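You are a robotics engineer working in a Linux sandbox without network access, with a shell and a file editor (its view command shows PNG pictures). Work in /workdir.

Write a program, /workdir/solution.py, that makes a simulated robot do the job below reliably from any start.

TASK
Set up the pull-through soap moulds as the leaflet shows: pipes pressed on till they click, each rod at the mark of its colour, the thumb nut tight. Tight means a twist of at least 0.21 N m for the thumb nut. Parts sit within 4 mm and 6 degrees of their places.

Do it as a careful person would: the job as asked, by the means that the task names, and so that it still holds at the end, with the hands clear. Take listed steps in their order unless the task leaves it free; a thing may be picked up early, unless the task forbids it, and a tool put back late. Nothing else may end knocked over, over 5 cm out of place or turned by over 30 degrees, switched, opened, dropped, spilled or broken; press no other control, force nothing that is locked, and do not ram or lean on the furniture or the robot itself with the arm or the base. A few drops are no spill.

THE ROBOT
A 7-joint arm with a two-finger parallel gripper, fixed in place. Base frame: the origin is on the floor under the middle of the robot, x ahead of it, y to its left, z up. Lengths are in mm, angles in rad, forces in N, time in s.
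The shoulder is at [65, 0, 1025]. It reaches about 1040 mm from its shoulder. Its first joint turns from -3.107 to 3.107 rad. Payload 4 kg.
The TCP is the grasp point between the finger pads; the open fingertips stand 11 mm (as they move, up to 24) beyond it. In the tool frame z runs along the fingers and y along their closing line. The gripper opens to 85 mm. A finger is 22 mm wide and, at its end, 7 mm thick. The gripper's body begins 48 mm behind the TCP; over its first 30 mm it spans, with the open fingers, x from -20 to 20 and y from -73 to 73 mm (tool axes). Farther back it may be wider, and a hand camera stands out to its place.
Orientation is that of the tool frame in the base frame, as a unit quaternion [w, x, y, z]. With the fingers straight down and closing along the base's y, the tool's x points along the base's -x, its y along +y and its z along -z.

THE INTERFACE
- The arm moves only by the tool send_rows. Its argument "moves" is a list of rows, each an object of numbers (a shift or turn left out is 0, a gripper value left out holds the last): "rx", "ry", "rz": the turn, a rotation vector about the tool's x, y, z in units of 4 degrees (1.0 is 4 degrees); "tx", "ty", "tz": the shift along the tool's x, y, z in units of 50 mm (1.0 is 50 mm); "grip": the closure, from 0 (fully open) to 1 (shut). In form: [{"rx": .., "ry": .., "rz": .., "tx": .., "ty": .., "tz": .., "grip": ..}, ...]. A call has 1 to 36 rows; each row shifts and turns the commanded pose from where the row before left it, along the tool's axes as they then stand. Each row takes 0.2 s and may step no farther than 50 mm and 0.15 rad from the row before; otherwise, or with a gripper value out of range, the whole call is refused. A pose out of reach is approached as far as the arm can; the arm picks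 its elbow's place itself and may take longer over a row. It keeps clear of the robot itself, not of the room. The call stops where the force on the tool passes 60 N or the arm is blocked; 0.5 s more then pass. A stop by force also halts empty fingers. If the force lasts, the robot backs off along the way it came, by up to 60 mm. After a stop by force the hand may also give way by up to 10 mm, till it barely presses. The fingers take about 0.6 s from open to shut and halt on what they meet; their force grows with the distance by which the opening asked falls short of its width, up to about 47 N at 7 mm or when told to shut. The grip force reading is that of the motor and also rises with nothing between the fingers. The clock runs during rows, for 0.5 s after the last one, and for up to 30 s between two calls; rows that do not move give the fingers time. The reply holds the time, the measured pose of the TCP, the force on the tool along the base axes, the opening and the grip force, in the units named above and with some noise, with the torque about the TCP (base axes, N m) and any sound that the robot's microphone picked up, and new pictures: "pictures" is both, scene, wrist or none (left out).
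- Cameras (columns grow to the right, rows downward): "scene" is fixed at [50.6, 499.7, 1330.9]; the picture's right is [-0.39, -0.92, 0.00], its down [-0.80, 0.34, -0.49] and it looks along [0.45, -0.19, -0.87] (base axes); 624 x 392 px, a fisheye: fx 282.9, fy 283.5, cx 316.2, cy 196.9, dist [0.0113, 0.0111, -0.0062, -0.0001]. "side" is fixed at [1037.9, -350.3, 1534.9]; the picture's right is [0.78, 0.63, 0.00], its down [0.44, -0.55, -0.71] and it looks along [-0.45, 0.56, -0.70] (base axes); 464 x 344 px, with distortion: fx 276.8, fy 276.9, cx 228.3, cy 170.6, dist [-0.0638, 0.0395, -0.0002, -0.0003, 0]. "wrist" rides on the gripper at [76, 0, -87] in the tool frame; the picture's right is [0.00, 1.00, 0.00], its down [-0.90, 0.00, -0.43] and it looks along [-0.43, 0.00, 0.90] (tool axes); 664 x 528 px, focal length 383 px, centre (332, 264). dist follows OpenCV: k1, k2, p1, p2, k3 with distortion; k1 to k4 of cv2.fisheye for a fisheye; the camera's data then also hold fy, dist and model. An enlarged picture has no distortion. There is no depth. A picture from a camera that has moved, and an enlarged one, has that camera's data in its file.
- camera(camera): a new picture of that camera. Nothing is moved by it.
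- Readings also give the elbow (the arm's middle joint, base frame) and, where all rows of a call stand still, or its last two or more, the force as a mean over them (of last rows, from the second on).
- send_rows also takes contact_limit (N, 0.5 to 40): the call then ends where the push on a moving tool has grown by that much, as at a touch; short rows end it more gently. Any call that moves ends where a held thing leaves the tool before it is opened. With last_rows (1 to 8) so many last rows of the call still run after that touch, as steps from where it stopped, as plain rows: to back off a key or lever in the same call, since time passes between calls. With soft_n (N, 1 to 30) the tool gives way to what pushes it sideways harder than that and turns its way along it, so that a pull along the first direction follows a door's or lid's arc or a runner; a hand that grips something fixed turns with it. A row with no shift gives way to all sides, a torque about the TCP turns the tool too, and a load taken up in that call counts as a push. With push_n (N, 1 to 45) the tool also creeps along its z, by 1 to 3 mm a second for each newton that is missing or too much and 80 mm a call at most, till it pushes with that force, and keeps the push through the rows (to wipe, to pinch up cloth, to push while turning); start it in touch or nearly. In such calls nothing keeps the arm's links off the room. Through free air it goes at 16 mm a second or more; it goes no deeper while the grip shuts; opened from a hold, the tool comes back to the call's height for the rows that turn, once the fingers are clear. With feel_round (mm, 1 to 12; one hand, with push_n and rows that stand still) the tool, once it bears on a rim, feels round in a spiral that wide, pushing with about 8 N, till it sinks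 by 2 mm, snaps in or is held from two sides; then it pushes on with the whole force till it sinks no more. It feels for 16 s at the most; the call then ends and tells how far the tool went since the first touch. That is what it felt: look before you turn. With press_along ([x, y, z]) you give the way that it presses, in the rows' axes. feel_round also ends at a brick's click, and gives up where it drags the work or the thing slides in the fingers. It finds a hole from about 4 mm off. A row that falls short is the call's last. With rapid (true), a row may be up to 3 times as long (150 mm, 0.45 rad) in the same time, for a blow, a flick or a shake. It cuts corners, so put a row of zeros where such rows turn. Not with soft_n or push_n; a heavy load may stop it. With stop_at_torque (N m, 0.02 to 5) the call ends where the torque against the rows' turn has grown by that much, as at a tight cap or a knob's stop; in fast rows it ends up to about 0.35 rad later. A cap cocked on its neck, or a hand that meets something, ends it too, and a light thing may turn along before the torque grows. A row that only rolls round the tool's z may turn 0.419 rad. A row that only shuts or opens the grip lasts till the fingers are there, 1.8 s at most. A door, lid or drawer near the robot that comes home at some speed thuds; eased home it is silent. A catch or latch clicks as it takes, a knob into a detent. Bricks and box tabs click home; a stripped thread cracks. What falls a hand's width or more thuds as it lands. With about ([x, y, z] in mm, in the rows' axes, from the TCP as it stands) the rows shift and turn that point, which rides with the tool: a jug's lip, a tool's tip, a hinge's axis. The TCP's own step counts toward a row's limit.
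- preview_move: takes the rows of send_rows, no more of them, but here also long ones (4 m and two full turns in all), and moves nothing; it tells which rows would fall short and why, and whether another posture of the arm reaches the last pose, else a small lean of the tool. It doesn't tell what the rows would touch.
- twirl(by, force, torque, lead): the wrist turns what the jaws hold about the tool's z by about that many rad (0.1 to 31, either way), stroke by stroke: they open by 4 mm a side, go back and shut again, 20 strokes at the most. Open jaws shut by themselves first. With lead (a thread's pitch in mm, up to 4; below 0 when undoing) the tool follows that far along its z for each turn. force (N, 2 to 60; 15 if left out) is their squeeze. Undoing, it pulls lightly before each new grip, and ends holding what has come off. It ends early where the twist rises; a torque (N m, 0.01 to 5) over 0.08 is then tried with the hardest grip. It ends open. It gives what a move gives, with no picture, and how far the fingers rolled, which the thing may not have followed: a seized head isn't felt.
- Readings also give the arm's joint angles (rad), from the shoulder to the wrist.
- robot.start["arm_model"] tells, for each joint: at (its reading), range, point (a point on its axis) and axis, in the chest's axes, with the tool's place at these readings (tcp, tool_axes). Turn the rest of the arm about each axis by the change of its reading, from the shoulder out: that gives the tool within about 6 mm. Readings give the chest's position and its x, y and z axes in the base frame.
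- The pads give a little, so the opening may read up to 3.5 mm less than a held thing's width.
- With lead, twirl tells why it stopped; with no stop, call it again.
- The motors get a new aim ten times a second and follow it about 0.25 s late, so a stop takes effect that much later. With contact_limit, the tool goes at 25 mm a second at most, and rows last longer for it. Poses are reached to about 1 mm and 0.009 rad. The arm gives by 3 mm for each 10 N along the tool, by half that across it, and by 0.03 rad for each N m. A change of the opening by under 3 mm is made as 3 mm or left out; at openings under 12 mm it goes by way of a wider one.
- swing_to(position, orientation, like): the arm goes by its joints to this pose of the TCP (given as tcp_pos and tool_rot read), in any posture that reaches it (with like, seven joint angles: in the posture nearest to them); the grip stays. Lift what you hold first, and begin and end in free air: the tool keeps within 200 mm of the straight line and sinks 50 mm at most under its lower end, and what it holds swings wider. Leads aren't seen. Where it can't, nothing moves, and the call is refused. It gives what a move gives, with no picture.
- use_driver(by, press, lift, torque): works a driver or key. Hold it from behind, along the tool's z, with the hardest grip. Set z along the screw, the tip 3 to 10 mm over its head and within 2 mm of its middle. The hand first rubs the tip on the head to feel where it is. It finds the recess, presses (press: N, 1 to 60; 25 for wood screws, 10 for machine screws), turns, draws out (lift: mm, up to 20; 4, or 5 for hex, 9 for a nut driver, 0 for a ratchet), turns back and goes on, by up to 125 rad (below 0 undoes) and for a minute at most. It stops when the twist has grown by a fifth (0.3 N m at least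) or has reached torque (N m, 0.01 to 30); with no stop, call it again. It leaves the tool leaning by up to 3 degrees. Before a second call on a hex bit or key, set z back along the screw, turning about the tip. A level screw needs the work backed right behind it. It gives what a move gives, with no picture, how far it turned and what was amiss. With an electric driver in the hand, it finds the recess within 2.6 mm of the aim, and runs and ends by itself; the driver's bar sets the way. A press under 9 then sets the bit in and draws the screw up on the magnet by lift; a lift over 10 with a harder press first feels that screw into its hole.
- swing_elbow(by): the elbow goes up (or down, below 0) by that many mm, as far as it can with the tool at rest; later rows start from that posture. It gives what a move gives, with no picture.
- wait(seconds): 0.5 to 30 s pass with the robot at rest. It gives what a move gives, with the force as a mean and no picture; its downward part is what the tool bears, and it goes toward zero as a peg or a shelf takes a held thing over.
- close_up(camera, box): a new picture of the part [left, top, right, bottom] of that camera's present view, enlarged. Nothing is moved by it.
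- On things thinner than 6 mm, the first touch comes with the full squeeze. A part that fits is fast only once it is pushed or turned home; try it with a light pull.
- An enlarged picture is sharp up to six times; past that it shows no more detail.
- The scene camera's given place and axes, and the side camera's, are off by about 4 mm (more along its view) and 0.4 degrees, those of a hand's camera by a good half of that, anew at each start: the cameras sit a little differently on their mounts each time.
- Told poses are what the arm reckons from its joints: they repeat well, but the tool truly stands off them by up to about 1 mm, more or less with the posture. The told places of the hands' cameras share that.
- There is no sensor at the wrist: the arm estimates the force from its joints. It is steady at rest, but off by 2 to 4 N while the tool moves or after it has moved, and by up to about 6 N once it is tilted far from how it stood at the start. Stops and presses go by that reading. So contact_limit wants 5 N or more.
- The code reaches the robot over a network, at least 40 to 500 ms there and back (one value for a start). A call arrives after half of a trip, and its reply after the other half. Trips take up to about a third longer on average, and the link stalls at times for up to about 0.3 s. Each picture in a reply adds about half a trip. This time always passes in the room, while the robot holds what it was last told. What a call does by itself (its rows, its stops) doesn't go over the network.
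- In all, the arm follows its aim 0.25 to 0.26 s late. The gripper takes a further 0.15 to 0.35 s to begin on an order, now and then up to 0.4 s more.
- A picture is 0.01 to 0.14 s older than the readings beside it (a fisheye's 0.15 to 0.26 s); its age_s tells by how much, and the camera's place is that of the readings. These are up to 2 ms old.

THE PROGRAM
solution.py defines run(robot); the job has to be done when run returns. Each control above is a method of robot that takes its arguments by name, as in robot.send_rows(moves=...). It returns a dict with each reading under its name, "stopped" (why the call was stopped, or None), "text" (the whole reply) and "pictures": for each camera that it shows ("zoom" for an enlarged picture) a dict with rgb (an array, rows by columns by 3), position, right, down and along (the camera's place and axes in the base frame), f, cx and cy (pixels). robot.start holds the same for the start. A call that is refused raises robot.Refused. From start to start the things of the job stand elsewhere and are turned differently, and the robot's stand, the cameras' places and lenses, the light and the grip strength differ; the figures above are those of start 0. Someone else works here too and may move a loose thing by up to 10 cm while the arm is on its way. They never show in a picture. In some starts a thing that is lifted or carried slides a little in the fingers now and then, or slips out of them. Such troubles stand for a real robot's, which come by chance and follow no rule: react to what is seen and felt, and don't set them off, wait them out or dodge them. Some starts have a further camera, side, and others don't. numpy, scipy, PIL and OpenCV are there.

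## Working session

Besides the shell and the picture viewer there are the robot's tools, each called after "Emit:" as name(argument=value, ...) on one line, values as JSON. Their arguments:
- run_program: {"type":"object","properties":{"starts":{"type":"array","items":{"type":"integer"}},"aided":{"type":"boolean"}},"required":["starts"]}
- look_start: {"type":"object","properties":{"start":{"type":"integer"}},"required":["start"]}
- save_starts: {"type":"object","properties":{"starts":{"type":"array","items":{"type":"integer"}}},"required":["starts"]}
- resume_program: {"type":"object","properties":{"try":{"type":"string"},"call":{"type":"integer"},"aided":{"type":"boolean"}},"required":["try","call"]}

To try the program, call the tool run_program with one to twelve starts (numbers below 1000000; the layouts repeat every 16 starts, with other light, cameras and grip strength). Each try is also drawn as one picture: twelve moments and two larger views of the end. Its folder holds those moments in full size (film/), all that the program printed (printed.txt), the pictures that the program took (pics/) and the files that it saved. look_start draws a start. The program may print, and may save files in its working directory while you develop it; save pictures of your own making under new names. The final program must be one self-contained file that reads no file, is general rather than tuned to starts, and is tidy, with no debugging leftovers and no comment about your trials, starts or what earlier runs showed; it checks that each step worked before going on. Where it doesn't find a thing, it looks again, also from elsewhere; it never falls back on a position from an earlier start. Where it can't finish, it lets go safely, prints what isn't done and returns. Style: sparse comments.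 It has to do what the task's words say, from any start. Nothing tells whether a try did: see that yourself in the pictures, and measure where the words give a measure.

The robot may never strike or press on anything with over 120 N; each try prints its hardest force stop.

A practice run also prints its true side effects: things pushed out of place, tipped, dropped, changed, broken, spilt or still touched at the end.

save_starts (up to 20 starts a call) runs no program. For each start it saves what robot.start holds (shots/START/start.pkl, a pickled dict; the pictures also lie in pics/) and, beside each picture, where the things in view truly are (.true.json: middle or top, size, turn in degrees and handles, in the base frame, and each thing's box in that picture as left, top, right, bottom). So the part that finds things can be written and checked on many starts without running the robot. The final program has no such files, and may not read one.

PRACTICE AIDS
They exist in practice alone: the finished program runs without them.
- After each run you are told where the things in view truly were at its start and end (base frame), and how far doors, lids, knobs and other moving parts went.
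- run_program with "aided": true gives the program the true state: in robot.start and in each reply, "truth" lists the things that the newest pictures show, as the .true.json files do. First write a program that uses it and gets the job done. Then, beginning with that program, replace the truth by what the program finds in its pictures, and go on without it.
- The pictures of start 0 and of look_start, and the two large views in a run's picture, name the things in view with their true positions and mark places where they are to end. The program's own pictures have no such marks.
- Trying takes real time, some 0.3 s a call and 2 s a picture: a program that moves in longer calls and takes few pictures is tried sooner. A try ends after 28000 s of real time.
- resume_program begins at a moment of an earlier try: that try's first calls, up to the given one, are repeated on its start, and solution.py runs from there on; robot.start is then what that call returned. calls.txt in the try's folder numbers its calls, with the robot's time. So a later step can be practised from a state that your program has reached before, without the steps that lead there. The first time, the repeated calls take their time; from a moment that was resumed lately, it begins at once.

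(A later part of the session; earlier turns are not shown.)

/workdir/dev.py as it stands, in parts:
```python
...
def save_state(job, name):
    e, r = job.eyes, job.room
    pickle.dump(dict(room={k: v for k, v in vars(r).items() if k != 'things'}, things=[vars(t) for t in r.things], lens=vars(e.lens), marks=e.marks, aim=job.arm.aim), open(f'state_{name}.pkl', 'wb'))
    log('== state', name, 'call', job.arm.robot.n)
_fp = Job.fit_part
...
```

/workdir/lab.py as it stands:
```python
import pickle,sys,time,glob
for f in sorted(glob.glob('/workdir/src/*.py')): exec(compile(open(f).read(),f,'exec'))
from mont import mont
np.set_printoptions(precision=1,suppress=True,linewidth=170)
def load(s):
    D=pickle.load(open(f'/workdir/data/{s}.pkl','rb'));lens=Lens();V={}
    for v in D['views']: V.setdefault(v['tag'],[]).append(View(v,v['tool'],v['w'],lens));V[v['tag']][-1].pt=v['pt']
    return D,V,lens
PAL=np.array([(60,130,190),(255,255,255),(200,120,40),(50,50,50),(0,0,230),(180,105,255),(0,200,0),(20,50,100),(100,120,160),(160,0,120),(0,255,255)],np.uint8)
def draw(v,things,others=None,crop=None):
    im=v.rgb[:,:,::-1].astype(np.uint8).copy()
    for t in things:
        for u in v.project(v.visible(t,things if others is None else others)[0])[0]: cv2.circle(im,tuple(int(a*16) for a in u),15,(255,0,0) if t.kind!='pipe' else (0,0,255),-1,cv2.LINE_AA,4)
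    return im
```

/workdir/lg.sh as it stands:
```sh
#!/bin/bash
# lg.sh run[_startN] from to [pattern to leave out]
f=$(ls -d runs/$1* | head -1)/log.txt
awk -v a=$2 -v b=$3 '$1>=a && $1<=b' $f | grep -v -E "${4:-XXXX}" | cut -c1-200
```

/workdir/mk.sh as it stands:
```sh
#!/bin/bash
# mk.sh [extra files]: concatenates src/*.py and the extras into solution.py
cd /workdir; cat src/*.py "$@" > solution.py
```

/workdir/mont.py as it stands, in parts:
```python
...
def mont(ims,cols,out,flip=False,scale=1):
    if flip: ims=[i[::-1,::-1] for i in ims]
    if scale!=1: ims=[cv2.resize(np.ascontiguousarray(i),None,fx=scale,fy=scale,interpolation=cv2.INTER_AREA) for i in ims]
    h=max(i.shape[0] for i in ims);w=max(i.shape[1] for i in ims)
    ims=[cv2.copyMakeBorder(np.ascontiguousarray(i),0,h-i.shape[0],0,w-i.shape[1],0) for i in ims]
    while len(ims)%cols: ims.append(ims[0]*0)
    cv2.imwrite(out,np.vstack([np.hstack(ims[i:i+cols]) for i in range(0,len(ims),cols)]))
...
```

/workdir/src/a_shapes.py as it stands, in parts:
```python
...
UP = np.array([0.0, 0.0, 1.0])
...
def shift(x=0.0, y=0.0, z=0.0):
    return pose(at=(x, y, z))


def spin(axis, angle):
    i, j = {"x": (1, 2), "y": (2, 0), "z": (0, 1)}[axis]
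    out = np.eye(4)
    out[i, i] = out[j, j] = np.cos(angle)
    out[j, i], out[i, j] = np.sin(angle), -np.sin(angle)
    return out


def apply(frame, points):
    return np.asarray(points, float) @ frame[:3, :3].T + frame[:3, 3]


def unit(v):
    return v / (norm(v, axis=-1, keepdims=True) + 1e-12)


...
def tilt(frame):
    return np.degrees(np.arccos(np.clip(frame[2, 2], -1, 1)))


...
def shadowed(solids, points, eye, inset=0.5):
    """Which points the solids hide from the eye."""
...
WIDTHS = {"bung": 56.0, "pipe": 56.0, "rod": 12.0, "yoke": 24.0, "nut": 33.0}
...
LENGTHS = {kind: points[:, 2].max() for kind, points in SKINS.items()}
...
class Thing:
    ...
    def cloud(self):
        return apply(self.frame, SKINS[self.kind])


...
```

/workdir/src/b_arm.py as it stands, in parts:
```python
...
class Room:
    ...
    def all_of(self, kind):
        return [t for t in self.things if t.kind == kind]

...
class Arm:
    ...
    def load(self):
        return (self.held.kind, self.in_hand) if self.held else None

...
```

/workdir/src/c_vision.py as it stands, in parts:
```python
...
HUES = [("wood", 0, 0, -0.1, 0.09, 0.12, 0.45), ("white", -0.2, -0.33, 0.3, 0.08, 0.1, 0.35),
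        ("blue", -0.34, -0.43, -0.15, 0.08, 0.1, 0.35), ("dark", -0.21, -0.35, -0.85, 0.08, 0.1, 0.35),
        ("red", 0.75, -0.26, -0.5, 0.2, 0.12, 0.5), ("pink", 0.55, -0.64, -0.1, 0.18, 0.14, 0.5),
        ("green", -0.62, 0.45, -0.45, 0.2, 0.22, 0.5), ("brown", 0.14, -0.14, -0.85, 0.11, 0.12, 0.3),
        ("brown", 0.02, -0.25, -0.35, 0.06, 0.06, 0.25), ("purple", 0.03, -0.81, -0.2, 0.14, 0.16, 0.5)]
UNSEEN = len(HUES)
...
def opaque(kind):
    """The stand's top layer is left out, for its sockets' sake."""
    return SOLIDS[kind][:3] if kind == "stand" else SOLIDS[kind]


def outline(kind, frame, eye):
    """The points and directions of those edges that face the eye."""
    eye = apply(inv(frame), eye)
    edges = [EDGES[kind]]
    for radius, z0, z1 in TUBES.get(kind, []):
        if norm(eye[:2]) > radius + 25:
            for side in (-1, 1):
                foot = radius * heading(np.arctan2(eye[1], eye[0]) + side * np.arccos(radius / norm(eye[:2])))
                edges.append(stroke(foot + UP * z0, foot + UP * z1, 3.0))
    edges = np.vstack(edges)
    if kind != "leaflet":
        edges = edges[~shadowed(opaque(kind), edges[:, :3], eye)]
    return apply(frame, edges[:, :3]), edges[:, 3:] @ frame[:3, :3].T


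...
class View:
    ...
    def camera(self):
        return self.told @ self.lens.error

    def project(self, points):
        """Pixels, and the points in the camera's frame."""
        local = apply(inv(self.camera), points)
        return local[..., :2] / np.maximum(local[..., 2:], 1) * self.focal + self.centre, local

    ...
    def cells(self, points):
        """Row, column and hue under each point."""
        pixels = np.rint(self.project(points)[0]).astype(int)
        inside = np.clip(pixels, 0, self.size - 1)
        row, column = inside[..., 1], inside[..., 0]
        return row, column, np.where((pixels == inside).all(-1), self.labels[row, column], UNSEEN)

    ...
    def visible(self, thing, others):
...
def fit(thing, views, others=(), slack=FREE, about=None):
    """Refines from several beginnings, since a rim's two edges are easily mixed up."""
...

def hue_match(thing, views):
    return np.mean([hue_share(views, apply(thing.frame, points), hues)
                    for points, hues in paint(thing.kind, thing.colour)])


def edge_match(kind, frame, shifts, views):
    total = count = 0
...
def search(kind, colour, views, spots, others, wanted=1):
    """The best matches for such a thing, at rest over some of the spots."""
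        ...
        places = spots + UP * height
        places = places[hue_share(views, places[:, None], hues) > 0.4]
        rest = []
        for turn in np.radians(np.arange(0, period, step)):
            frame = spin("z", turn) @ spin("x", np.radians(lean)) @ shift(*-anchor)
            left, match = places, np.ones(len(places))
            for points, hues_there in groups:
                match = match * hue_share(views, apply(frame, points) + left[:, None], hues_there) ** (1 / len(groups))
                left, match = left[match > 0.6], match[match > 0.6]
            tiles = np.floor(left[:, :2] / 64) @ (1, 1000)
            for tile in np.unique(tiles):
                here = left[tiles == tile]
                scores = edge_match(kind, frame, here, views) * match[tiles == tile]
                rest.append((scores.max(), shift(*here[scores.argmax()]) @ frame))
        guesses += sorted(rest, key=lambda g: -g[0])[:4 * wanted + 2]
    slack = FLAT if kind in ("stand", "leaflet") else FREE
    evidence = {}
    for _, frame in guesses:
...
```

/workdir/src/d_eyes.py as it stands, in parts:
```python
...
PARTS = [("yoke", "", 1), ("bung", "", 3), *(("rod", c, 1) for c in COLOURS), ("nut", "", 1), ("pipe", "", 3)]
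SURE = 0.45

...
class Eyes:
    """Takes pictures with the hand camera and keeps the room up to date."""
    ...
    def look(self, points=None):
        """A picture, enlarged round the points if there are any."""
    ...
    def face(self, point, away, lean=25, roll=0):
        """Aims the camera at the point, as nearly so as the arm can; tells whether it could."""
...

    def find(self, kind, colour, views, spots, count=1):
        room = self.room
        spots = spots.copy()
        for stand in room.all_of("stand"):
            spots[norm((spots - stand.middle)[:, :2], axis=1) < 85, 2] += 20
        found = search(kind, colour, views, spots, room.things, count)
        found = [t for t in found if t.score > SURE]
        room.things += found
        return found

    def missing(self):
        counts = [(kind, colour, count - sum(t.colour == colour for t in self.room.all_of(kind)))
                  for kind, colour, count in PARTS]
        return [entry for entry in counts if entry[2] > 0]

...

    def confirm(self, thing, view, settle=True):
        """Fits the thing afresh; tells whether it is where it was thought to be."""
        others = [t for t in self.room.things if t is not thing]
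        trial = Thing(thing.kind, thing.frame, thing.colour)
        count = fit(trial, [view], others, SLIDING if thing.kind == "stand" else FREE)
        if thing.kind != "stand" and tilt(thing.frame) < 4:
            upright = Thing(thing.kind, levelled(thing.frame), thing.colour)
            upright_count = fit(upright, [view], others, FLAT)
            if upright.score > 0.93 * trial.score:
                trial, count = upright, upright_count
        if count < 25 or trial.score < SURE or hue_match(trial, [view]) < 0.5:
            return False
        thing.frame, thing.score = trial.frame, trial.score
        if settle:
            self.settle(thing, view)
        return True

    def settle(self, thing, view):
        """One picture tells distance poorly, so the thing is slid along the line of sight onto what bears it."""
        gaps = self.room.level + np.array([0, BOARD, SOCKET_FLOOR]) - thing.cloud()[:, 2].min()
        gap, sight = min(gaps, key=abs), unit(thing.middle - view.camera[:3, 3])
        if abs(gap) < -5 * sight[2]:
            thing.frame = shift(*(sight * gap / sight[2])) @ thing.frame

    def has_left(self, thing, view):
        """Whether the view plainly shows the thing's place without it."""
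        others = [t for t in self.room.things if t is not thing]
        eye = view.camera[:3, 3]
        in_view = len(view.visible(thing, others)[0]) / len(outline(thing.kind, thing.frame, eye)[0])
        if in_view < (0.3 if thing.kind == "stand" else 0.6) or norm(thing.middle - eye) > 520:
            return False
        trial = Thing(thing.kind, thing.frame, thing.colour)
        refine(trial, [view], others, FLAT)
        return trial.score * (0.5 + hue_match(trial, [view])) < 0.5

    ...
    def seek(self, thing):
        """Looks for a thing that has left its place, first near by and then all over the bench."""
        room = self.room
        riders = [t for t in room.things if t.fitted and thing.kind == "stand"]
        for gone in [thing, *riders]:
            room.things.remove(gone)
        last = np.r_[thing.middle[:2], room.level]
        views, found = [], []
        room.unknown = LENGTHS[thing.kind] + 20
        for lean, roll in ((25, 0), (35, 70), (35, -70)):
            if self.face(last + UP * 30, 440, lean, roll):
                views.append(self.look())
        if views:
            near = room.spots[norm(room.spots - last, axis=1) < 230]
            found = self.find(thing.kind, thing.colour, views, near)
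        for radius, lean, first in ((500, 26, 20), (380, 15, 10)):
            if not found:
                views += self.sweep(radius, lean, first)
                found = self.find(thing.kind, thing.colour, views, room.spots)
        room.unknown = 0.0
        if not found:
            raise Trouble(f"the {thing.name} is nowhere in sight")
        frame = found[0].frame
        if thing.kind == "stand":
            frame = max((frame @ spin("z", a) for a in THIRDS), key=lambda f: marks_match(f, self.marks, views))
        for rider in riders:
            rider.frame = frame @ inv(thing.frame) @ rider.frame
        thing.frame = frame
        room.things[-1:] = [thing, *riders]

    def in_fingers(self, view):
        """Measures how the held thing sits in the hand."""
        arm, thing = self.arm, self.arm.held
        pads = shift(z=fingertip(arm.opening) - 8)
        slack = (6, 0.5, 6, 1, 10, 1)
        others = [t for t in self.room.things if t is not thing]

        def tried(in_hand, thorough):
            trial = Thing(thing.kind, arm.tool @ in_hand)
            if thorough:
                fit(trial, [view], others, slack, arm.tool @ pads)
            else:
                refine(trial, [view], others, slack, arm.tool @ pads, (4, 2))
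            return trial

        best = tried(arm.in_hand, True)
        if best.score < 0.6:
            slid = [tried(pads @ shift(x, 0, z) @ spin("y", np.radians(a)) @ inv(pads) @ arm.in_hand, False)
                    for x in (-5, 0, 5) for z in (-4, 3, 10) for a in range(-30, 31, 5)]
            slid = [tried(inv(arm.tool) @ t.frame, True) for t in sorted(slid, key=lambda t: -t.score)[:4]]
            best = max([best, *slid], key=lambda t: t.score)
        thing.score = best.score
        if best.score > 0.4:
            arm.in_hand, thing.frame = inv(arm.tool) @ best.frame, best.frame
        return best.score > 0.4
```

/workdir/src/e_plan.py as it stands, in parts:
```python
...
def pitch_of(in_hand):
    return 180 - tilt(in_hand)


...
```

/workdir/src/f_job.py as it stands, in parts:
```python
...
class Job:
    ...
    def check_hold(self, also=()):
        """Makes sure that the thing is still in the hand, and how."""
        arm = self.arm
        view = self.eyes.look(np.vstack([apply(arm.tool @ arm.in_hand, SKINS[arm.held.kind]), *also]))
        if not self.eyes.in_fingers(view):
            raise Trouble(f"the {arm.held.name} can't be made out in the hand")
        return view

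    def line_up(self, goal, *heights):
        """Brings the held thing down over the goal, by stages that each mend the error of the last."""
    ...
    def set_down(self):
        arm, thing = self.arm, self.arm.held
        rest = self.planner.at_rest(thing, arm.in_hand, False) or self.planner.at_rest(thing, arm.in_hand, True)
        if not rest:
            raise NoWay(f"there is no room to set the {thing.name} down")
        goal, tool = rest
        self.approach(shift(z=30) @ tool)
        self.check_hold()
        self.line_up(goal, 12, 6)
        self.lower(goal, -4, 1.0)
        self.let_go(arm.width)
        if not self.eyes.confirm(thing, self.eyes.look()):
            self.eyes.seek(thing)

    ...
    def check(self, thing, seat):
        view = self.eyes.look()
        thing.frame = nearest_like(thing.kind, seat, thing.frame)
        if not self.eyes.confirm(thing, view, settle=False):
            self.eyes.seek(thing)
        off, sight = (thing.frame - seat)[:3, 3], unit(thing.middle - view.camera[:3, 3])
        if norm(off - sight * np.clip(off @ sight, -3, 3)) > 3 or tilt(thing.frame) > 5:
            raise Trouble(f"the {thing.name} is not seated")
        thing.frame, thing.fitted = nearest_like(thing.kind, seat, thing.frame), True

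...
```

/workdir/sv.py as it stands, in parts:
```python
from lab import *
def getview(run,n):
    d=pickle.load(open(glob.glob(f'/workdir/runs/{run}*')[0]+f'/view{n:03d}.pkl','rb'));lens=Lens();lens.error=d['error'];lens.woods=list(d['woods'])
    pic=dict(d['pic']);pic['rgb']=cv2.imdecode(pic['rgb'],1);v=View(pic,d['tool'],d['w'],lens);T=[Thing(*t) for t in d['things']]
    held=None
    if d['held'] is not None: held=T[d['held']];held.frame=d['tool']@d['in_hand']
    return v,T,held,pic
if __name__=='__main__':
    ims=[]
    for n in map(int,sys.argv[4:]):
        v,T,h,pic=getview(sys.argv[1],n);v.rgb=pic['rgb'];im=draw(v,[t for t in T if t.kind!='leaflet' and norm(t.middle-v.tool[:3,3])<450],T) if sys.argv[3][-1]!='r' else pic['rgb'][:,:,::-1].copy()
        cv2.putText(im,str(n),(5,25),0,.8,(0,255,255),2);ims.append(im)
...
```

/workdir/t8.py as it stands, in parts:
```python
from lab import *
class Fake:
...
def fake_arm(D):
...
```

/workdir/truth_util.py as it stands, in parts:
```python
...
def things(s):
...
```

```bash
cd /workdir; ./lg.sh 017_start26 60 330 'line_up|in_fingers|find \[(yoke|rod|nut)' | head -50; echo; ./lg.sh 017_start28 230 770 'line_up|in_fingers|push' | head -40
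```

```text
  97.4 confirm [<bung [-28.5 587.5 756.3] t0.0 s0.79 err[0.5 0.5 1.3] T0> v14] -> True
 106.0 pick [<bung [-28.3 588.1 786.9] t0.7 s0.76 err[-0.3  1.1  1.9] T0> [465.9 414.1 759.3]] -> None
 113.5 confirm [<stand [445.7 358.8 771.3] t0.0 s0.63 err[ 0.7 -1.2  0.8] T0> v18] -> True
 120.2    reply stopped in row 12: touch {} tcp [465.6 413.8 791.3] F [-0.8  0.4  0.7] w 55.80 
 120.2 lower [[465.7 413.2 759.3] -3 1.00] -> 1.65
 120.2 sink [[465.7 413.2 759.3] 6 2.50] -> None
 123.4 confirm [<bung [467.  414.4 776.8] t0.0 s0.76 err[1.  0.4 2.8] T1> v20] -> True
 123.4 check [<bung [465.7 413.2 774.3] t0.0 s0.76 err[-0.3 -0.8  0.3] T1> [465.7 413.2 759.3]] -> None
 123.4 == state bung1 call 52
 131.3 confirm [<bung [ 15.4 666.9 756.3] t0.0 s0.79 err[0.4 0.9 1.3] T0> v22] -> True
 140.5 pick [<bung [ 16.1 666.8 787. ] t0.7 s0.75 err[0.1 0.8 2. ] T0> [388.5 348.9 759.3]] -> None
 151.2 confirm [<stand [446.2 359.9 771.3] t0.0 s0.51 err[ 1.2 -0.1  0.8] T0> v26] -> True
 157.4    reply stopped in row 10: touch {} tcp [388.  350.9 793.3] F [-0.1  0.3  2.6] w 56.20 
 157.4 lower [[389.1 350.3 759.3] -3 1.00] -> 3.58
 174.6    reply  {'the tool went since the first touch': [-1.5, -1.1, -2.1]} tcp [386.7 349.3 790.3] F [5.7 2.3 7.1] w 56.20 
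 174.6 push [9 0.40] -> tcp [386.7 349.3 790.3] F [5.7 2.3 7.1]
 174.6 sink [[389.1 350.3 759.3] 6 2.50] -> None
 178.2 confirm [<bung [386.9 349.8 775. ] t0.0 s0.78 err[-0.1  0.8  2. ] T1> v28] -> True
 178.2 check [<bung [389.1 350.3 774.3] t0.0 s0.78 err[2.1 1.3 1.3] T1> [389.1 350.3 759.3]] -> None
 178.2 == state bung2 call 78
 189.3 confirm [<bung [307.  210.7 756.3] t0.0 s0.74 err[1.  0.7 1.3] T0> v30] -> True
 198.2 pick [<bung [307.2 211.2 787. ] t0.6 s0.74 err[0.2 0.2 2. ] T0> [483.2 315.2 759.3]] -> None
 205.9 confirm [<stand [445.5 360.4 771.3] t0.0 s0.62 err[0.5 0.4 0.8] T0> v34] -> True
 212.7    reply stopped in row 12: touch {} tcp [483.1 315.5 791.5] F [-0.6  0.3  0.4] w 56.20 
 212.7 lower [[482.6 315.8 759.3] -3 1.00] -> 1.61
 212.7 sink [[482.6 315.8 759.3] 6 2.50] -> None
 215.8 confirm [<bung [484.  315.7 776.3] t0.0 s0.77 err[ 1.  -0.3  2.3] T1> v36] -> True
 215.8 check [<bung [482.6 315.8 774.3] t0.0 s0.77 err[-0.4 -0.2  0.3] T1> [482.6 315.8 759.3]] -> None
 215.8 == state pipe0 call 103
 222.8 confirm [<pipe [120.9 581.6 809.3] t0.0 s0.78 err[-0.1  0.6  1.3] T0> v38] -> True
 231.8 pick [<pipe [121.6 581.6 840.5] t0.2 s0.74 err[0.6 1.6 1.5] T0> [465.6 414.8 777.3]] -> None
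 238.7 confirm [<stand [445.8 359.3 771.3] t0.0 s0.72 err[ 0.8 -0.7  0.8] T0> v42] -> True
 245.5 lower [[465.9 413.7 777.3] 3 1.00] -> 3.91
 246.6    reply stopped in row 2: touch {} tcp [465.8 413.6 892. ] F [0.7 1.8 0. ] w 55.80 
 246.6 lower [[465.9 413.7 777.3] -4 4.00] -> 3.51
 246.6 sink [[465.9 413.7 777.3] 12 6] -> None
 249.4 push [20] -> tcp [467.1 415.2 890.7] F [-1.  -0.5 18.9]
 252.2    reply  {'heard': 'snap'} tcp [467.7 415.9 889.4] F [-4.1 -2.5 26.8] w 55.80 
 252.2 push [28] -> tcp [467.7 415.9 889.4] F [-4.1 -2.5 26.8]
 255.9 confirm [<pipe [467.4 415.3 838.8] t0.0 s0.82 err[1.4 1.3 2.8] T0> v44] -> True
 255.9 check [<pipe [465.9 413.7 837.3] t0.0 s0.82 err[-0.1 -0.3  1.3] T0> [465.9 413.7 777.3]] -> None
 255.9 == state pipe1 call 131
 262.1 confirm [<pipe [176.1 393.3 775. ] t95.6 s0.85 err[-3.9  4.3  2. ] T95> v46] -> True
 271.3 pick [<pipe [177.9 391.8 811.8] t92.6 s0.70 err[-2.1  2.8  8.8] T95> [388.7 349.5 777.3]] -> None
 287.9    reply stopped in row 4: touch {} tcp [399.5 171.3 847.9] F [ 0.  -1.1 -0.7] w 55.00 
 287.9 lower [[400.  176.  741.3] -4 1.00] -> 5.27
 291.1 confirm [<pipe [399.8 176.2 806.6] t0.3 s0.71 err[ -0.2 -16.8   6.6] T180> v50] -> False
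 311.3 find [pipe  [v51 v52 v53] ..] -> [<pipe [400.5 192.5 800.1] t1.1 s0.46 err[ 0.5 -0.5  0.1] T180>]
 311.3 seek [<pipe [400.5 192.5 800.1] t1.1 s0.71 err[ 0.5 -0.5  0.1] T180>] -> None
 311.3 set_down [] -> None

 232.6 pick [<pipe [191.3 510.7 839.4] t0.1 s0.75 err[-0.7  0.7  1.4] T0> [535.4 369.4 776.8]] -> None
 239.7 confirm [<stand [504.1 319.4 770.8] t0.0 s0.67 err[-0.9  0.4  0.3] T0> v42] -> True
 246.9 lower [[535.4 368.2 776.8] 3 1.00] -> 3.47
 248.1    reply stopped in row 2: touch {} tcp [535.1 368.2 891.3] F [ 1.  -1.  -0.4] w 56.00 
 248.1 lower [[535.4 368.2 776.8] -4 4.00] -> 3.07
 248.1 sink [[535.4 368.2 776.8] 12 6] -> None
 256.6    reply  {'heard': 'snap'} tcp [537.8 370.7 884.2] F [-2.5 -3.6 33.1] w 56.00 
 261.1 confirm [<pipe [536.9 370.  837.9] t0.0 s0.77 err[-0.1  1.   1.9] T0> v44] -> True
 261.1 check [<pipe [535.3 368.3 836.8] t0.0 s0.77 err[-1.7 -0.7  0.8] T0> [535.4 368.2 776.8]] -> None
 261.1 == state pipe1 call 132
 269.2 confirm [<pipe [284.2 571.4 777.3] t90.5 s0.75 err[-6.8 -1.6  1.3] T90> v46] -> True
 278.3 pick [<pipe [288.4 572.9 805.8] t90.8 s0.79 err[-2.6 -0.1  0.8] T90> [446.2 321.9 776.8]] -> None
 296.6    reply stopped in row 5: touch {} tcp [345.1 225.6 847.4] F [ 0.1 -0.3 -0.4] w 54.70 
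 296.6 lower [[344.  232.  740.8] -4 1.00] -> 3.92
 299.9 confirm [<pipe [344.3 231.5 804.7] t0.3 s0.73 err[  1.3 -13.5   4.7] T180> v50] -> False
 321.9 find [pipe  [v51 v52 v53] ..] -> []
 353.4 find [pipe  [v51 v52 v53 v54 v55 v56 v57 v58 v59 v60] ..] -> []
 396.5 find [pipe  [v51 v52 v53 v54 v55 v56 v57 v58 v59 v60] ..] -> []
 396.5 !! seek [<pipe [344.3 231.5 804.7] t0.3 s0.73 err[  1.3 -13.5   4.7] T180>] Trouble('the pipe is nowhere in sight')
 396.5 !! set_down [] Trouble('the pipe is nowhere in sight')
 396.5 PRINT the pipe is nowhere in sight
 438.5 confirm [<pipe [ 26.8 555.5 769. ] t90.2 s0.68 err[-1.2 -0.5  1. ] T90> v69] -> True
 448.5 pick [<pipe [ 25.9 554.6 799.8] t88.3 s0.73 err[-1.1 -1.4  1.8] T90> [446.2 321.9 776.8]] -> None
 458.7    reply  {'heard': 'thud'} tcp [ 348.8  230.5 1044.7] F [-0.5 -0.5 -2.2] w 56.00 
 470.9    reply stopped in row 18: touch {} tcp [350.  229.6 832. ] F [-0.6  0.   1.7] w 55.70 
 470.9 lower [[344.  232.  740.8] -4 1.00] -> 1.13
 474.4 confirm [<pipe [343.9 231.5 801.9] t0.6 s0.75 err[42.9 63.5 34.9] T90> v73] -> False
 491.9 find [pipe  [v74 v75 v76] ..] -> [<pipe [264.2 282.2 766.1] t90.5 s0.70 err[-0.8  0.2 -1.9] T90>]
 491.9 seek [<pipe [264.2 282.2 766.1] t90.5 s0.75 err[-0.8  0.2 -1.9] T90>] -> None
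 491.9 set_down [] -> None
 505.5 confirm [<pipe [262.2 287.7 769.4] t90.5 s0.75 err[-2.8  5.7  1.4] T90> v78] -> True
 514.7 pick [<pipe [263.4 283.6 799.4] t91.0 s0.84 err[-1.6  1.6  1.4] T90> [446.2 321.9 776.8]] -> None
 536.6    reply stopped in row 5: touch {} tcp [338.2 231.5 844.9] F [ 0.8 -1.5  3.7] w 55.20 
 536.6 lower [[344.  232.  740.8] -4 1.00] -> 11.24
 539.9 confirm [<pipe [343. 229. 812.] t1.7 s0.70 err[ 60. -32.  44.] T90> v82] -> False
 558.4 find [pipe  [v83 v84 v85] ..] -> [<pipe [282.9 260.9 765.7] t90.1 s0.77 err[-0.1 -0.1 -2.3] T90>]
 558.4 seek [<pipe [282.9 260.9 765.7] t90.1 s0.70 err[-0.1 -0.1 -2.3] T90>] -> None
 558.4 set_down [] -> None
 571.0 confirm [<pipe [274.9 265.8 765.8] t90.1 s0.60 err[-8.1  4.8 -2.2] T90> v87] -> True
 580.5 pick [<pipe [283.5 258.4 809.3] t104.5 s0.48 err[ 0.5 -1.6 12.3] T90> [446.2 321.9 776.8]] -> None
```

```bash
cd /workdir; ./lg.sh 017_start28 265 300 'push' | grep -E 'in_fing|line_up'; OMP_NUM_THREADS=1 python sv.py 017_start28 3 0.7 46 47 49 50 51 52
```

```text
 278.3 in_fingers v47 <pipe [288.4 572.9 805.8] t90.8 s0.79 err[-2.6 -0.1  0.8] T90> d [-2.6  0.1  3.8] rot [ 0.3 -1.6  0.3] w 54.70
 291.3 in_fingers v49 <pipe [344.8 226.3 831.7] t4.9 s0.73 err[ 0.8 -6.7  2.7] T179> d [-3.1 -0.3 -4.9] rot [-0.1 -5.2 -0.2] w 54.70
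 294.9 line_up [[344.  232.  740.8] 12 6] -> [-0.2 -0.7 -0.1]
```

View /workdir/v/a.png

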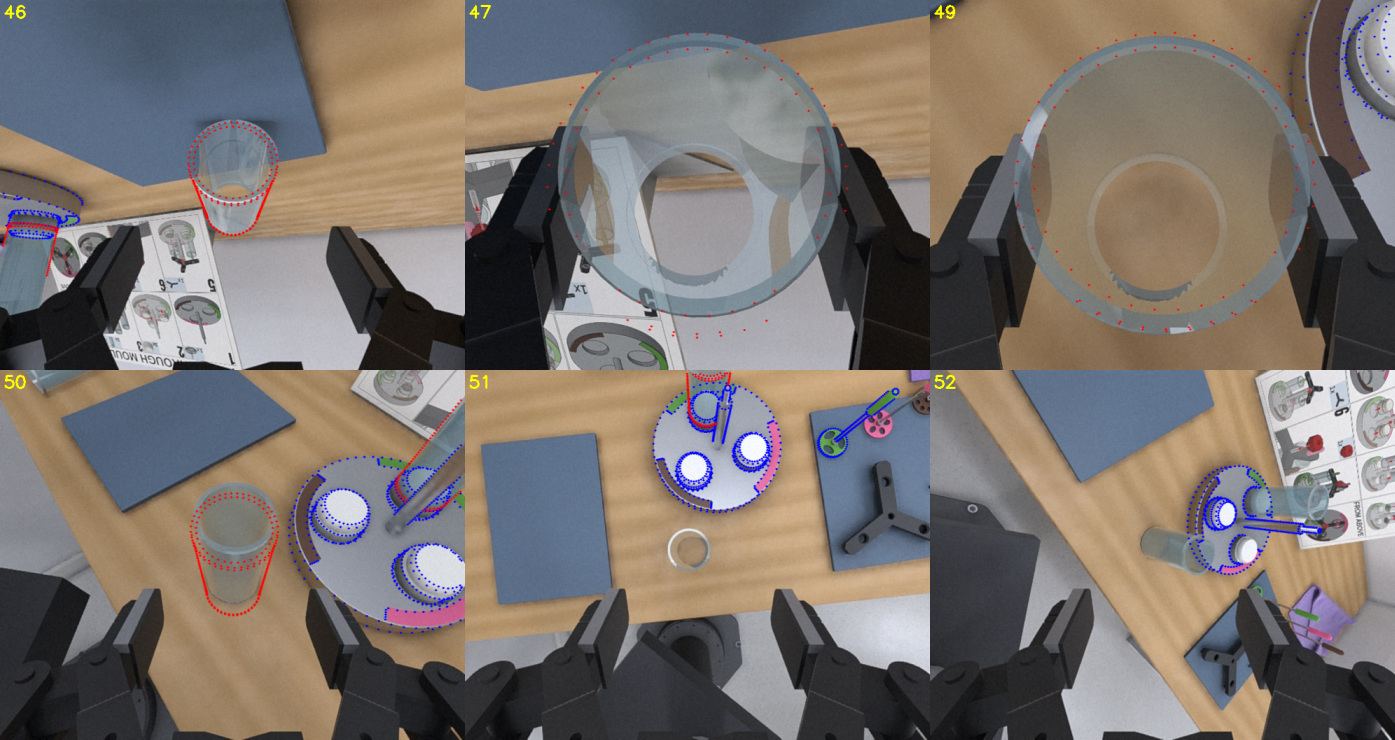

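```bash
cd /workdir; cat > t11.py <<'E'
from sv import *
def truth(run,n):
    d=pickle.load(open(glob.glob(f'/workdir/runs/{run}*')[0]+f'/view{n:03d}.pkl','rb'));T=d['truth'];return T['things'] if isinstance(T,dict) else T
def hue(v):
    log=np.log(cv2.GaussianBlur(v.rgb,(0,0),.7)+4);h=np.dstack([log[...,0]-log[...,1],log[...,1]-log[...,2],log.mean(2)])
    return h-np.r_[np.median(v.lens.woods,0)[:2],v.lens.woods[-1][2]]
if __name__=='__main__':
  ims=[]
  for run,ns in (('017_start28',(50,51,52,53)),('017_start26',(50,51,52,53))):
    for n in ns:
        v,T,h,pic=getview(run,n);t=[t for t in truth(run,n) if t['name']=='clear pipe' and t['tilt']==180][0]
        pts=np.array(t['centre'])+np.outer([-45,-30,-15,0,15,30,45],UP)+UP*1.3;r,c,l=v.cells(pts);H=hue(v)[r,c]
        print(run,n,[HUES[k][0] if k<UNSEEN else '-' for k in l],np.median(H,0).round(2).tolist())
        x,y=c[3],r[3];a=np.hstack([pic['rgb'][:,:,::-1],PAL[v.labels]]);ims.append(a)
  mont(ims[:4],2,'v/a.png',False,0.5)
E
OMP_NUM_THREADS=1 python t11.py
```

```text
017_start28 50 ['white', 'white', 'white', 'white', 'white', 'white', 'white'] [-0.20000000298023224, -0.20999999344348907, -0.05000000074505806]
017_start28 51 ['wood', 'wood', 'wood', 'wood', 'wood', 'wood', 'wood'] [-0.0, -0.029999999329447746, -0.10999999940395355]
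017_start28 52 ['white', 'white', 'blue', 'blue', 'blue', 'white', 'dark'] [-0.20999999344348907, -0.25, -0.23999999463558197]
017_start28 53 ['white', 'white', 'blue', 'blue', 'blue', 'white', 'white'] [-0.23999999463558197, -0.25999999046325684, -0.09000000357627869]
017_start26 50 ['wood', 'wood', 'white', 'white', 'white', 'white', 'white'] [-0.1899999976158142, -0.1899999976158142, -0.20000000298023224]
017_start26 51 ['wood', 'wood', 'wood', 'wood', 'wood', 'wood', 'wood'] [-0.029999999329447746, -0.09000000357627869, -0.07999999821186066]
017_start26 52 ['white', 'white', 'blue', 'blue', 'white', 'white', 'white'] [-0.20999999344348907, -0.23000000417232513, -0.1899999976158142]
017_start26 53 ['white', 'white', 'white', 'white', 'blue', 'white', 'blue'] [-0.27000001072883606, -0.27000001072883606, -0.20999999344348907]
```

```bash
cd /workdir; for r in runs/017_start26 runs/017_start28 runs/012_start25 runs/012_start26 runs/012_start28 runs/012_start31; do echo $r $(stat -c '%y' $r/solution.py $r/calls.txt $r/film.png | cut -c12-19) $(ls -t $r/view* 2>/dev/null | (head -1; tail -1) | xargs -r stat -c '%y' | cut -c12-19); done; nproc; du -sh runs; df -h /workdir | tail -1; cut -d' ' -f4- runs/017_start28/calls.txt | sort | uniq -c
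```

```text
runs/017_start26 23:15:19 00:00:00 00:00:00 23:24:42
runs/017_start28 23:15:19 00:00:00 00:00:00 23:28:56
runs/012_start25 20:35:08 00:00:00 00:00:00
runs/012_start26 20:35:09 00:00:00 00:00:00
runs/012_start28 20:35:08 00:00:00 00:00:00
runs/012_start31 20:35:18 00:00:00 00:00:00
2
1.5G	runs
/dev/vda        252G  3.3G   78G   4% /
     91 camera
     28 close_up
    143 send_rows
     82 swing_to
```

```bash
cd /workdir; python - <<'E'
p='src/c_vision.py';s=open(p).read()
s=s.replace('''    if kind != "leaflet":
        edges = edges[~shadowed(opaque(kind), edges[:, :3], eye)]
''','''    if kind != "leaflet":
        seen = ~shadowed(opaque(kind), edges[:, :3], eye)
        edges = edges[seen | through_bore(edges[:, :3], eye) if kind == "pipe" else seen]
''')
s=s.replace('''def outline(''','''def through_bore(points, eye):
    """Which points of a pipe's far inner rim show through its near end."""
    near = np.clip(eye[2], 0, LENGTHS["pipe"])
    share = (near - points[:, 2:]) / (eye[2] - points[:, 2:] + 1e-9)
    crossing = points + share * (eye - points)
    return (norm(crossing[:, :2], axis=1) < 23.5) & (norm(points[:, :2], axis=1) < 25)


def outline(''')
open(p,'w').write(s)
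E
cat > t13.py <<'E'
from t11 import *
from t8 import fake_arm
import os
D=pickle.load(open('data/16.pkl','rb'))
def terr(t,T):
    c=apply(t.frame,UP*LENGTHS[t.kind]/2);T=[x for x in T if t.kind in x['name'] and t.colour in x['name'] and 'board' not in x['name']]
    if not T: return ''
    x=min(T,key=lambda x:norm(c-x['centre']));return f"err{c-x['centre']} t{tilt(t.frame):.1f} T{x['tilt']}"
if __name__=='__main__':
  for run in sys.argv[2:]:
    for f in sorted(glob.glob(f'runs/{run}*/view*.pkl')):
        n=int(f[-7:-4]);d=pickle.load(open(f,'rb'))
        if d['held'] is None or d['things'][d['held']][0]!=sys.argv[1] or d['pic']['f']<400: continue
        v,T,h,pic=getview(run,n);a=fake_arm(D);e=Eyes(a);a.room.things=T;a.tool=v.tool;a.opening=v.opening;a.held=h;a.in_hand=inv(v.tool)@h.frame
        b=terr(h,truth(run,n));e.in_fingers(v);print(run,n,f'p{pitch_of(a.in_hand):.0f} s{h.score:.2f}',b,'->',terr(h,truth(run,n)))
E
OMP_NUM_THREADS=1 python t13.py pipe 017_start26 017_start28
```

```text
017_start26 39 p0 s0.74 err[0.1 1.6 0.9] t0.3 T0 -> err[0.6 1.6 1.5] t0.2 T0
017_start26 41 p0 s0.84 err[1.1 0.2 2.3] t0.1 T0 -> err[1.3 0.8 2.1] t0.5 T0
017_start26 43 p0 s0.82 err[1.9 1.  1.5] t0.2 T0 -> err[1.7 1.  2. ] t0.3 T0
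017_start26 47 p45 s0.81 err[-3.9  4.5  2. ] t84.3 T95 -> err[-0.9  1.9  0.8] t84.5 T95
017_start26 49 p53 s0.61 err[-0.8 -8.3  3. ] t0.2 T172 -> err[-0.4 -8.2  2.9] t0.6 T172
017_start28 39 p0 s0.75 err[-0.7  0.6  1.1] t0.3 T0 -> err[-0.7  0.7  1.4] t0.1 T0
017_start28 41 p0 s0.80 err[-0.1  1.   1.3] t0.2 T0 -> err[0.1 1.5 1.5] t0.3 T0
017_start28 43 p0 s0.76 err[-0.2  1.2  1.7] t0.3 T0 -> err[0.2 1.3 1.9] t0.5 T0
017_start28 47 p45 s0.82 err[-6.9 -1.7  1.8] t89.2 T90 -> err[-2.6  0.  -0.2] t89.7 T90
017_start28 49 p46 s0.82 err[ 0.2 -1.1  1.6] t0.3 T179 -> err[-0.3 -1.1  1.2] t1.1 T179
017_start28 70 p44 s0.73 err[-0.8 -0.7  1.4] t89.7 T90 -> err[-1.1 -1.4  1.8] t88.3 T90
017_start28 72 p51 s0.75 err[-0.1  0.4 -6.5] t1.0 T8 -> err[ 2.  -0.9  1.9] t7.4 T8
017_start28 79 p46 s0.84 err[-3.3  5.3  1.5] t89.3 T90 -> err[-1.5  1.6  0.3] t89.8 T90
017_start28 81 p40 s0.79 err[-3.8  2.2 -9.1] t1.4 T8 -> err[-1.3  0.4  1.3] t7.8 T8
017_start28 88 p45 s0.61 err[-8.4  5.6 -1.9] t90.2 T90 -> err[ 0.3 -0.   0.7] t89.8 T90
017_start28 90 p45 s0.79 err[  3.  -12.   -0.2] t0.1 T166 -> err[ 0.1 -1.1  1.3] t14.4 T166
017_start28 97 p45 s0.78 err[-0.3 -1.3 30.1] t89.4 T90 -> err[-1.3 -1.7 30. ] t89.7 T90
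017_start28 99 p45 s0.79 err[104.9 -22.8  61.9] t0.4 T90 -> err[104.5 -23.9  61.7] t1.4 T90
```

```bash
cd /workdir; cat > t14.py <<'E'
from t13 import *
import re
for run in sys.argv[2:]:
    for l in open(glob.glob(f'runs/{run}*')[0]+'/log.txt'):
        m=re.search(r'confirm \[<(\w* ?\w+) \[(.*?)\].*> v(\d+)\] -> (\w+)',l)
        if not m or sys.argv[1] not in m[1]: continue
        n=int(m[3]);v,T,h,pic=getview(run,n);a=fake_arm(D);e=Eyes(a);a.room.things=T;a.room.level=[t for t in T if t.kind=='stand'][0].frame[2,3]
        t=min([t for t in T if t.name==m[1]],key=lambda t:norm(t.middle-np.array(m[2].split(),float)));b=terr(t,truth(run,n));r=e.confirm(t,v)
        print(run,n,m[4],r,f's{t.score:.2f}',b,'->',terr(t,truth(run,n)))
E
OMP_NUM_THREADS=1 python t14.py pipe 017_start26 017_start28
```

```text
017_start26 38 True True s0.76 err[ 0.9 -0.3  2.2] t0.3 T0 -> err[-0.1  0.6  1.3] t0.0 T0
017_start26 44 True True s0.83 err[2.8 2.6 2.2] t1.0 T0 -> err[1.3 1.2 2.5] t0.0 T0
017_start26 46 True True s0.85 err[0.9 0.5 1.5] t95.6 T95 -> err[-4.   4.4  2. ] t95.6 T95
017_start26 50 False False s0.00 err[ -0.2 -16.8   6.6] t0.3 T180 -> err[ -0.2 -16.8   6.6] t0.3 T180
017_start26 55 False False s0.00 err[ 0.5 -0.5  0.1] t1.1 T180 -> err[ 0.5 -0.5  0.1] t1.1 T180
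017_start26 60 False False s0.00 err[0.6 0.6 0. ] t0.2 T180 -> err[0.6 0.6 0. ] t0.2 T180
017_start26 65 False False s0.00 err[0.5 0.7 0.6] t0.1 T180 -> err[0.5 0.7 0.6] t0.1 T180
017_start26 70 False False s0.00 err[0.4 0.3 0.2] t0.2 T180 -> err[0.4 0.3 0.2] t0.2 T180
017_start26 75 False False s0.00 err[ 0.3 -0.3  0.2] t0.9 T180 -> err[ 0.3 -0.3  0.2] t0.9 T180
017_start26 80 False False s0.00 err[ 0.5 -0.4 -0.3] t1.0 T180 -> err[ 0.5 -0.4 -0.3] t1.0 T180
017_start26 85 False False s0.00 err[ 0.2 -0.6  0.1] t1.1 T180 -> err[ 0.2 -0.6  0.1] t1.1 T180
017_start26 90 False False s0.00 err[0.5 0.6 0.3] t0.2 T180 -> err[0.5 0.6 0.3] t0.2 T180
017_start26 95 False False s0.00 err[ 0.5 -0.6  0.1] t1.0 T180 -> err[ 0.5 -0.6  0.1] t1.0 T180
017_start26 100 False False s0.00 err[0.3 0.5 0.3] t0.2 T180 -> err[0.3 0.5 0.3] t0.2 T180
017_start26 105 False False s0.00 err[0.5 0.5 0.2] t0.1 T180 -> err[0.5 0.5 0.2] t0.1 T180
017_start28 38 True True s0.75 err[-1.  -0.1  0.3] t0.1 T0 -> err[-0.8  0.5  0.8] t0.0 T0
017_start28 44 True True s0.76 err[ 2.   3.  -3.2] t1.3 T0 -> err[1.2 1.9 2.2] t1.5 T0
017_start28 46 True True s0.75 err[-0.3  0.1  0.1] t90.6 T90 -> err[-2.9 -0.1 -0.2] t90.5 T90
017_start28 50 False False s0.00 err[  1.3 -13.5   4.7] t0.3 T180 -> err[  1.3 -13.5   4.7] t0.3 T180
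017_start28 69 True True s0.68 err[-1.   0.5  0. ] t90.1 T90 -> err[-1.2 -0.5  1. ] t90.2 T90
017_start28 73 False False s0.00 err[42.9 63.5 34.9] t0.6 T90 -> err[42.9 63.5 34.9] t0.6 T90
017_start28 78 True True s0.76 err[-0.8  0.2 -1.9] t90.5 T90 -> err[-2.1  4.3  1.1] t90.2 T90
017_start28 82 False False s0.00 err[ 60. -32.  44.] t1.7 T90 -> err[ 60. -32.  44.] t1.7 T90
017_start28 87 True True s0.58 err[-0.1 -0.1 -2.3] t90.1 T90 -> err[-4.9  2.8 -1.5] t89.9 T90
017_start28 91 False False s0.00 err[  1.9 -29.7   2.3] t0.4 T176 -> err[  1.9 -29.7   2.3] t0.4 T176
017_start28 96 True True s0.67 err[-0.4 -0.4 -1.7] t89.3 T90 -> err[ 0.  -0.8 -0.6] t89.3 T90
017_start28 100 False False s0.00 err[105.2 -22.3  37.3] t0.2 T90 -> err[105.2 -22.3  37.3] t0.2 T90
```

```bash
cd /workdir; cat > t15.py <<'E'
from t13 import *
ims=[]
for run,n in (('017_start26',46),('017_start28',78)):
    v,T,h,pic=getview(run,n);a=fake_arm(D);e=Eyes(a);a.room.things=T;a.room.level=[t for t in T if t.kind=='stand'][0].frame[2,3]
    t=min([t for t in T if t.kind=='pipe'],key=lambda t:norm(t.middle-v.tool[:3,3]))
    for k in range(2):
        u=v.project(t.cloud())[0];lo=(u.min(0)-15).astype(int).clip(0);hi=(u.max(0)+15).astype(int)
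        im=cv2.resize(pic['rgb'][lo[1]:hi[1],lo[0]:hi[0],::-1],None,fx=3,fy=3,interpolation=cv2.INTER_CUBIC)
        for p in v.project(v.visible(t,T)[0])[0]: cv2.circle(im,tuple(((p-lo+.5)*3).astype(int).tolist()),1,(0,0,255),-1)
        ims.append(cv2.resize(im,(400,600)));e.confirm(t,v)
mont(ims,4,'v/a.png',False,.9)
E
OMP_NUM_THREADS=1 python t15.py
```

```text
(no output)
```

View /workdir/v/a.png

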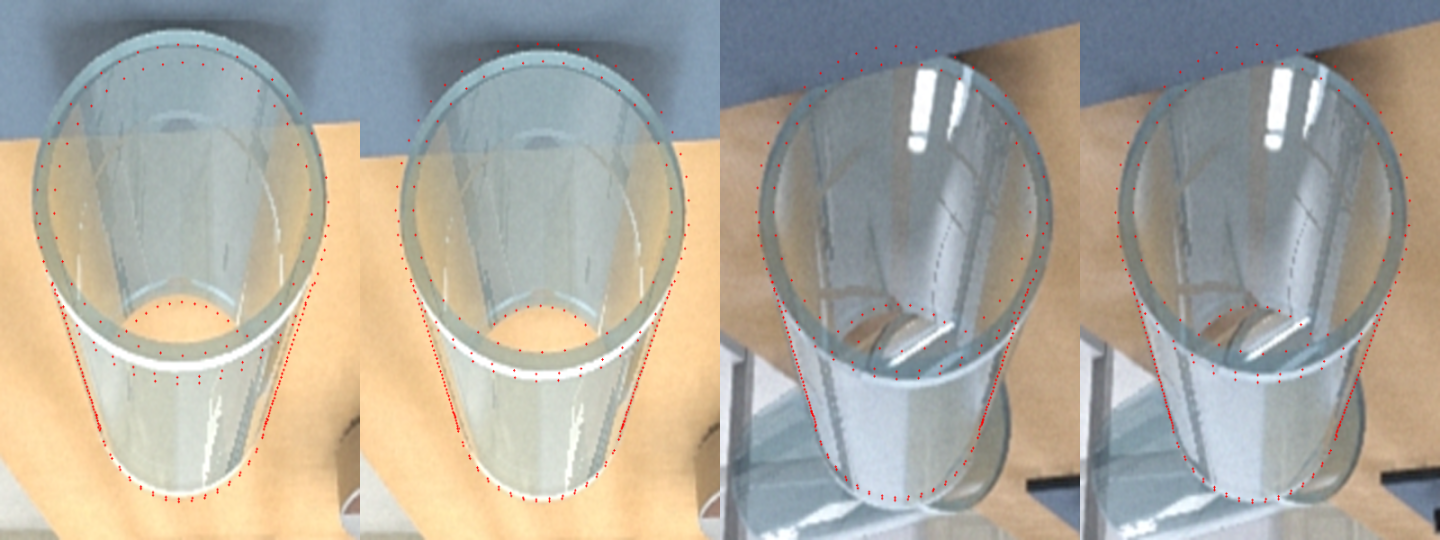

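```bash
cd /workdir; python - <<'E'
p='src/c_vision.py';s=open(p).read()
s=s.replace('''def hue_match(thing, views):
''','''def hue_match(thing, views):
    if thing.kind == "pipe":
        views = [v for v in views if abs(unit(thing.middle - v.camera[:3, 3]) @ thing.frame[:3, 2]) < 0.88]
        if all(v.cells(thing.middle)[2] == UNSEEN for v in views):
            return 0.9
''')
s=s.replace('''                left, match = left[match > 0.6], match[match > 0.6]
''','''                good = match > (0.4 if kind == "pipe" else 0.6)
                left, match = left[good], match[good]
''')
open(p,'w').write(s)
p='src/d_eyes.py';s=open(p).read()
s=s.replace("def confirm(self, thing, view, settle=True):","def confirm(self, thing, view):").replace("        if settle:\n            self.settle(thing, view)\n","")
s=s.replace(s[s.index('    def settle('):s.index('    def has_left')],'')
old=s[s.index('    def find('):s.index('    def missing')]
new='''    def look_round(self, point, away):
        """Slanting views of the point from three sides."""
        return [self.look() for lean, roll in ((0, 0), (30, 80), (30, -80)) if self.face(point, away, lean, roll)]

    def find(self, kind, colour, views, spots, count=1):
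        """Adds such things to the room; those in doubt get a closer look first."""
        room = self.room
        spots = spots.copy()
        for stand in room.all_of("stand"):
            spots[norm((spots - stand.middle)[:, :2], axis=1) < 85, 2] += 20
        found = []
        for _ in range(2):
            seen = len(views)
            for thing in search(kind, colour, views, spots, room.things, count - len(found)):
                if DOUBTFUL < thing.score < CERTAIN and kind in WIDTHS:
                    closer = self.look_round(thing.middle, 360)
                    views += closer
                    fit(thing, closer or views, room.things)
                    thing.score *= hue_match(thing, closer or views)
                if thing.score > SURE:
                    found.append(thing)
                    room.things.append(thing)
            if len(found) == count or len(views) == seen:
                break
        return found

'''
s=s.replace(old,new)
s=s.replace("SURE = 0.45","DOUBTFUL, SURE, CERTAIN = 0.3, 0.47, 0.58")
old=s[s.index('        views, found = [], []\n        room.unknown = LENGTHS'):s.index('        if views:\n            near')]
s=s.replace(old,'''        room.unknown = LENGTHS[thing.kind] + 20
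        views, found = self.look_round(last + UP * 30, 440), []
''')
old=s[s.index('        best = tried(arm.in_hand, True)'):s.index('        thing.score = best.score')]
new='''        best = tried(arm.in_hand, True)
        for xs, zs, angles, enough in (([0], [0], (-12, -6, 6, 12), 0.8), ((-5, 0, 5), (-4, 3, 10), range(-30, 31, 6), 0.6)):
            if best.score < enough:
                slid = [tried(pads @ shift(x, 0, z) @ spin("y", np.radians(a)) @ inv(pads) @ arm.in_hand, False)
                        for x in xs for z in zs for a in angles]
                slid = sorted(slid, key=lambda t: -t.score)[:len(xs) + 1]
                rival = max((tried(inv(arm.tool) @ t.frame, True) for t in slid), key=lambda t: t.score)
                best = rival if rival.score > 1.03 * best.score else best
'''
s=s.replace(old,new)
open(p,'w').write(s)
p='src/f_job.py';s=open(p).read()
s=s.replace(", settle=False","")
s=s.replace('''        self.line_up(goal, 12, 6)
''','''        self.line_up(goal, 15)
        self.check_hold()
        self.line_up(goal, 6)
''')
open(p,'w').write(s)
p='dev.py';s=open(p).read()
s=s.replace("log('== state', name, 'call', job.arm.robot.n)","log('== state', name, 'call', job.arm.robot.n, 'real', time.time() - T0, 'cpu', time.process_time())")
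open(p,'w').write(s)
E
OMP_NUM_THREADS=1 python t13.py pipe 017_start26 | tail -2; OMP_NUM_THREADS=1 python t14.py pipe 017_start26 | head -6; sh mk.sh dev.py
```

```text
017_start26 47 p45 s0.81 err[-3.9  4.5  2. ] t84.3 T95 -> err[-0.9  1.9  0.8] t84.5 T95
017_start26 49 p53 s0.61 err[-0.8 -8.3  3. ] t0.2 T172 -> err[-0.4 -8.2  2.9] t0.6 T172
017_start26 38 True True s0.76 err[ 0.9 -0.3  2.2] t0.3 T0 -> err[-0.   0.9  2.2] t0.0 T0
017_start26 44 True True s0.83 err[2.8 2.6 2.2] t1.0 T0 -> err[1.3 1.2 2.5] t0.0 T0
017_start26 46 True True s0.85 err[0.9 0.5 1.5] t95.6 T95 -> err[-1.6  1.7  0.4] t95.6 T95
017_start26 50 False False s0.00 err[ -0.2 -16.8   6.6] t0.3 T180 -> err[ -0.2 -16.8   6.6] t0.3 T180
017_start26 55 False True s0.82 err[ 0.5 -0.5  0.1] t1.1 T180 -> err[1.2 1.2 1.7] t0.0 T180
017_start26 60 False True s0.82 err[0.6 0.6 0. ] t0.2 T180 -> err[1.4 0.8 1.5] t0.0 T180
```

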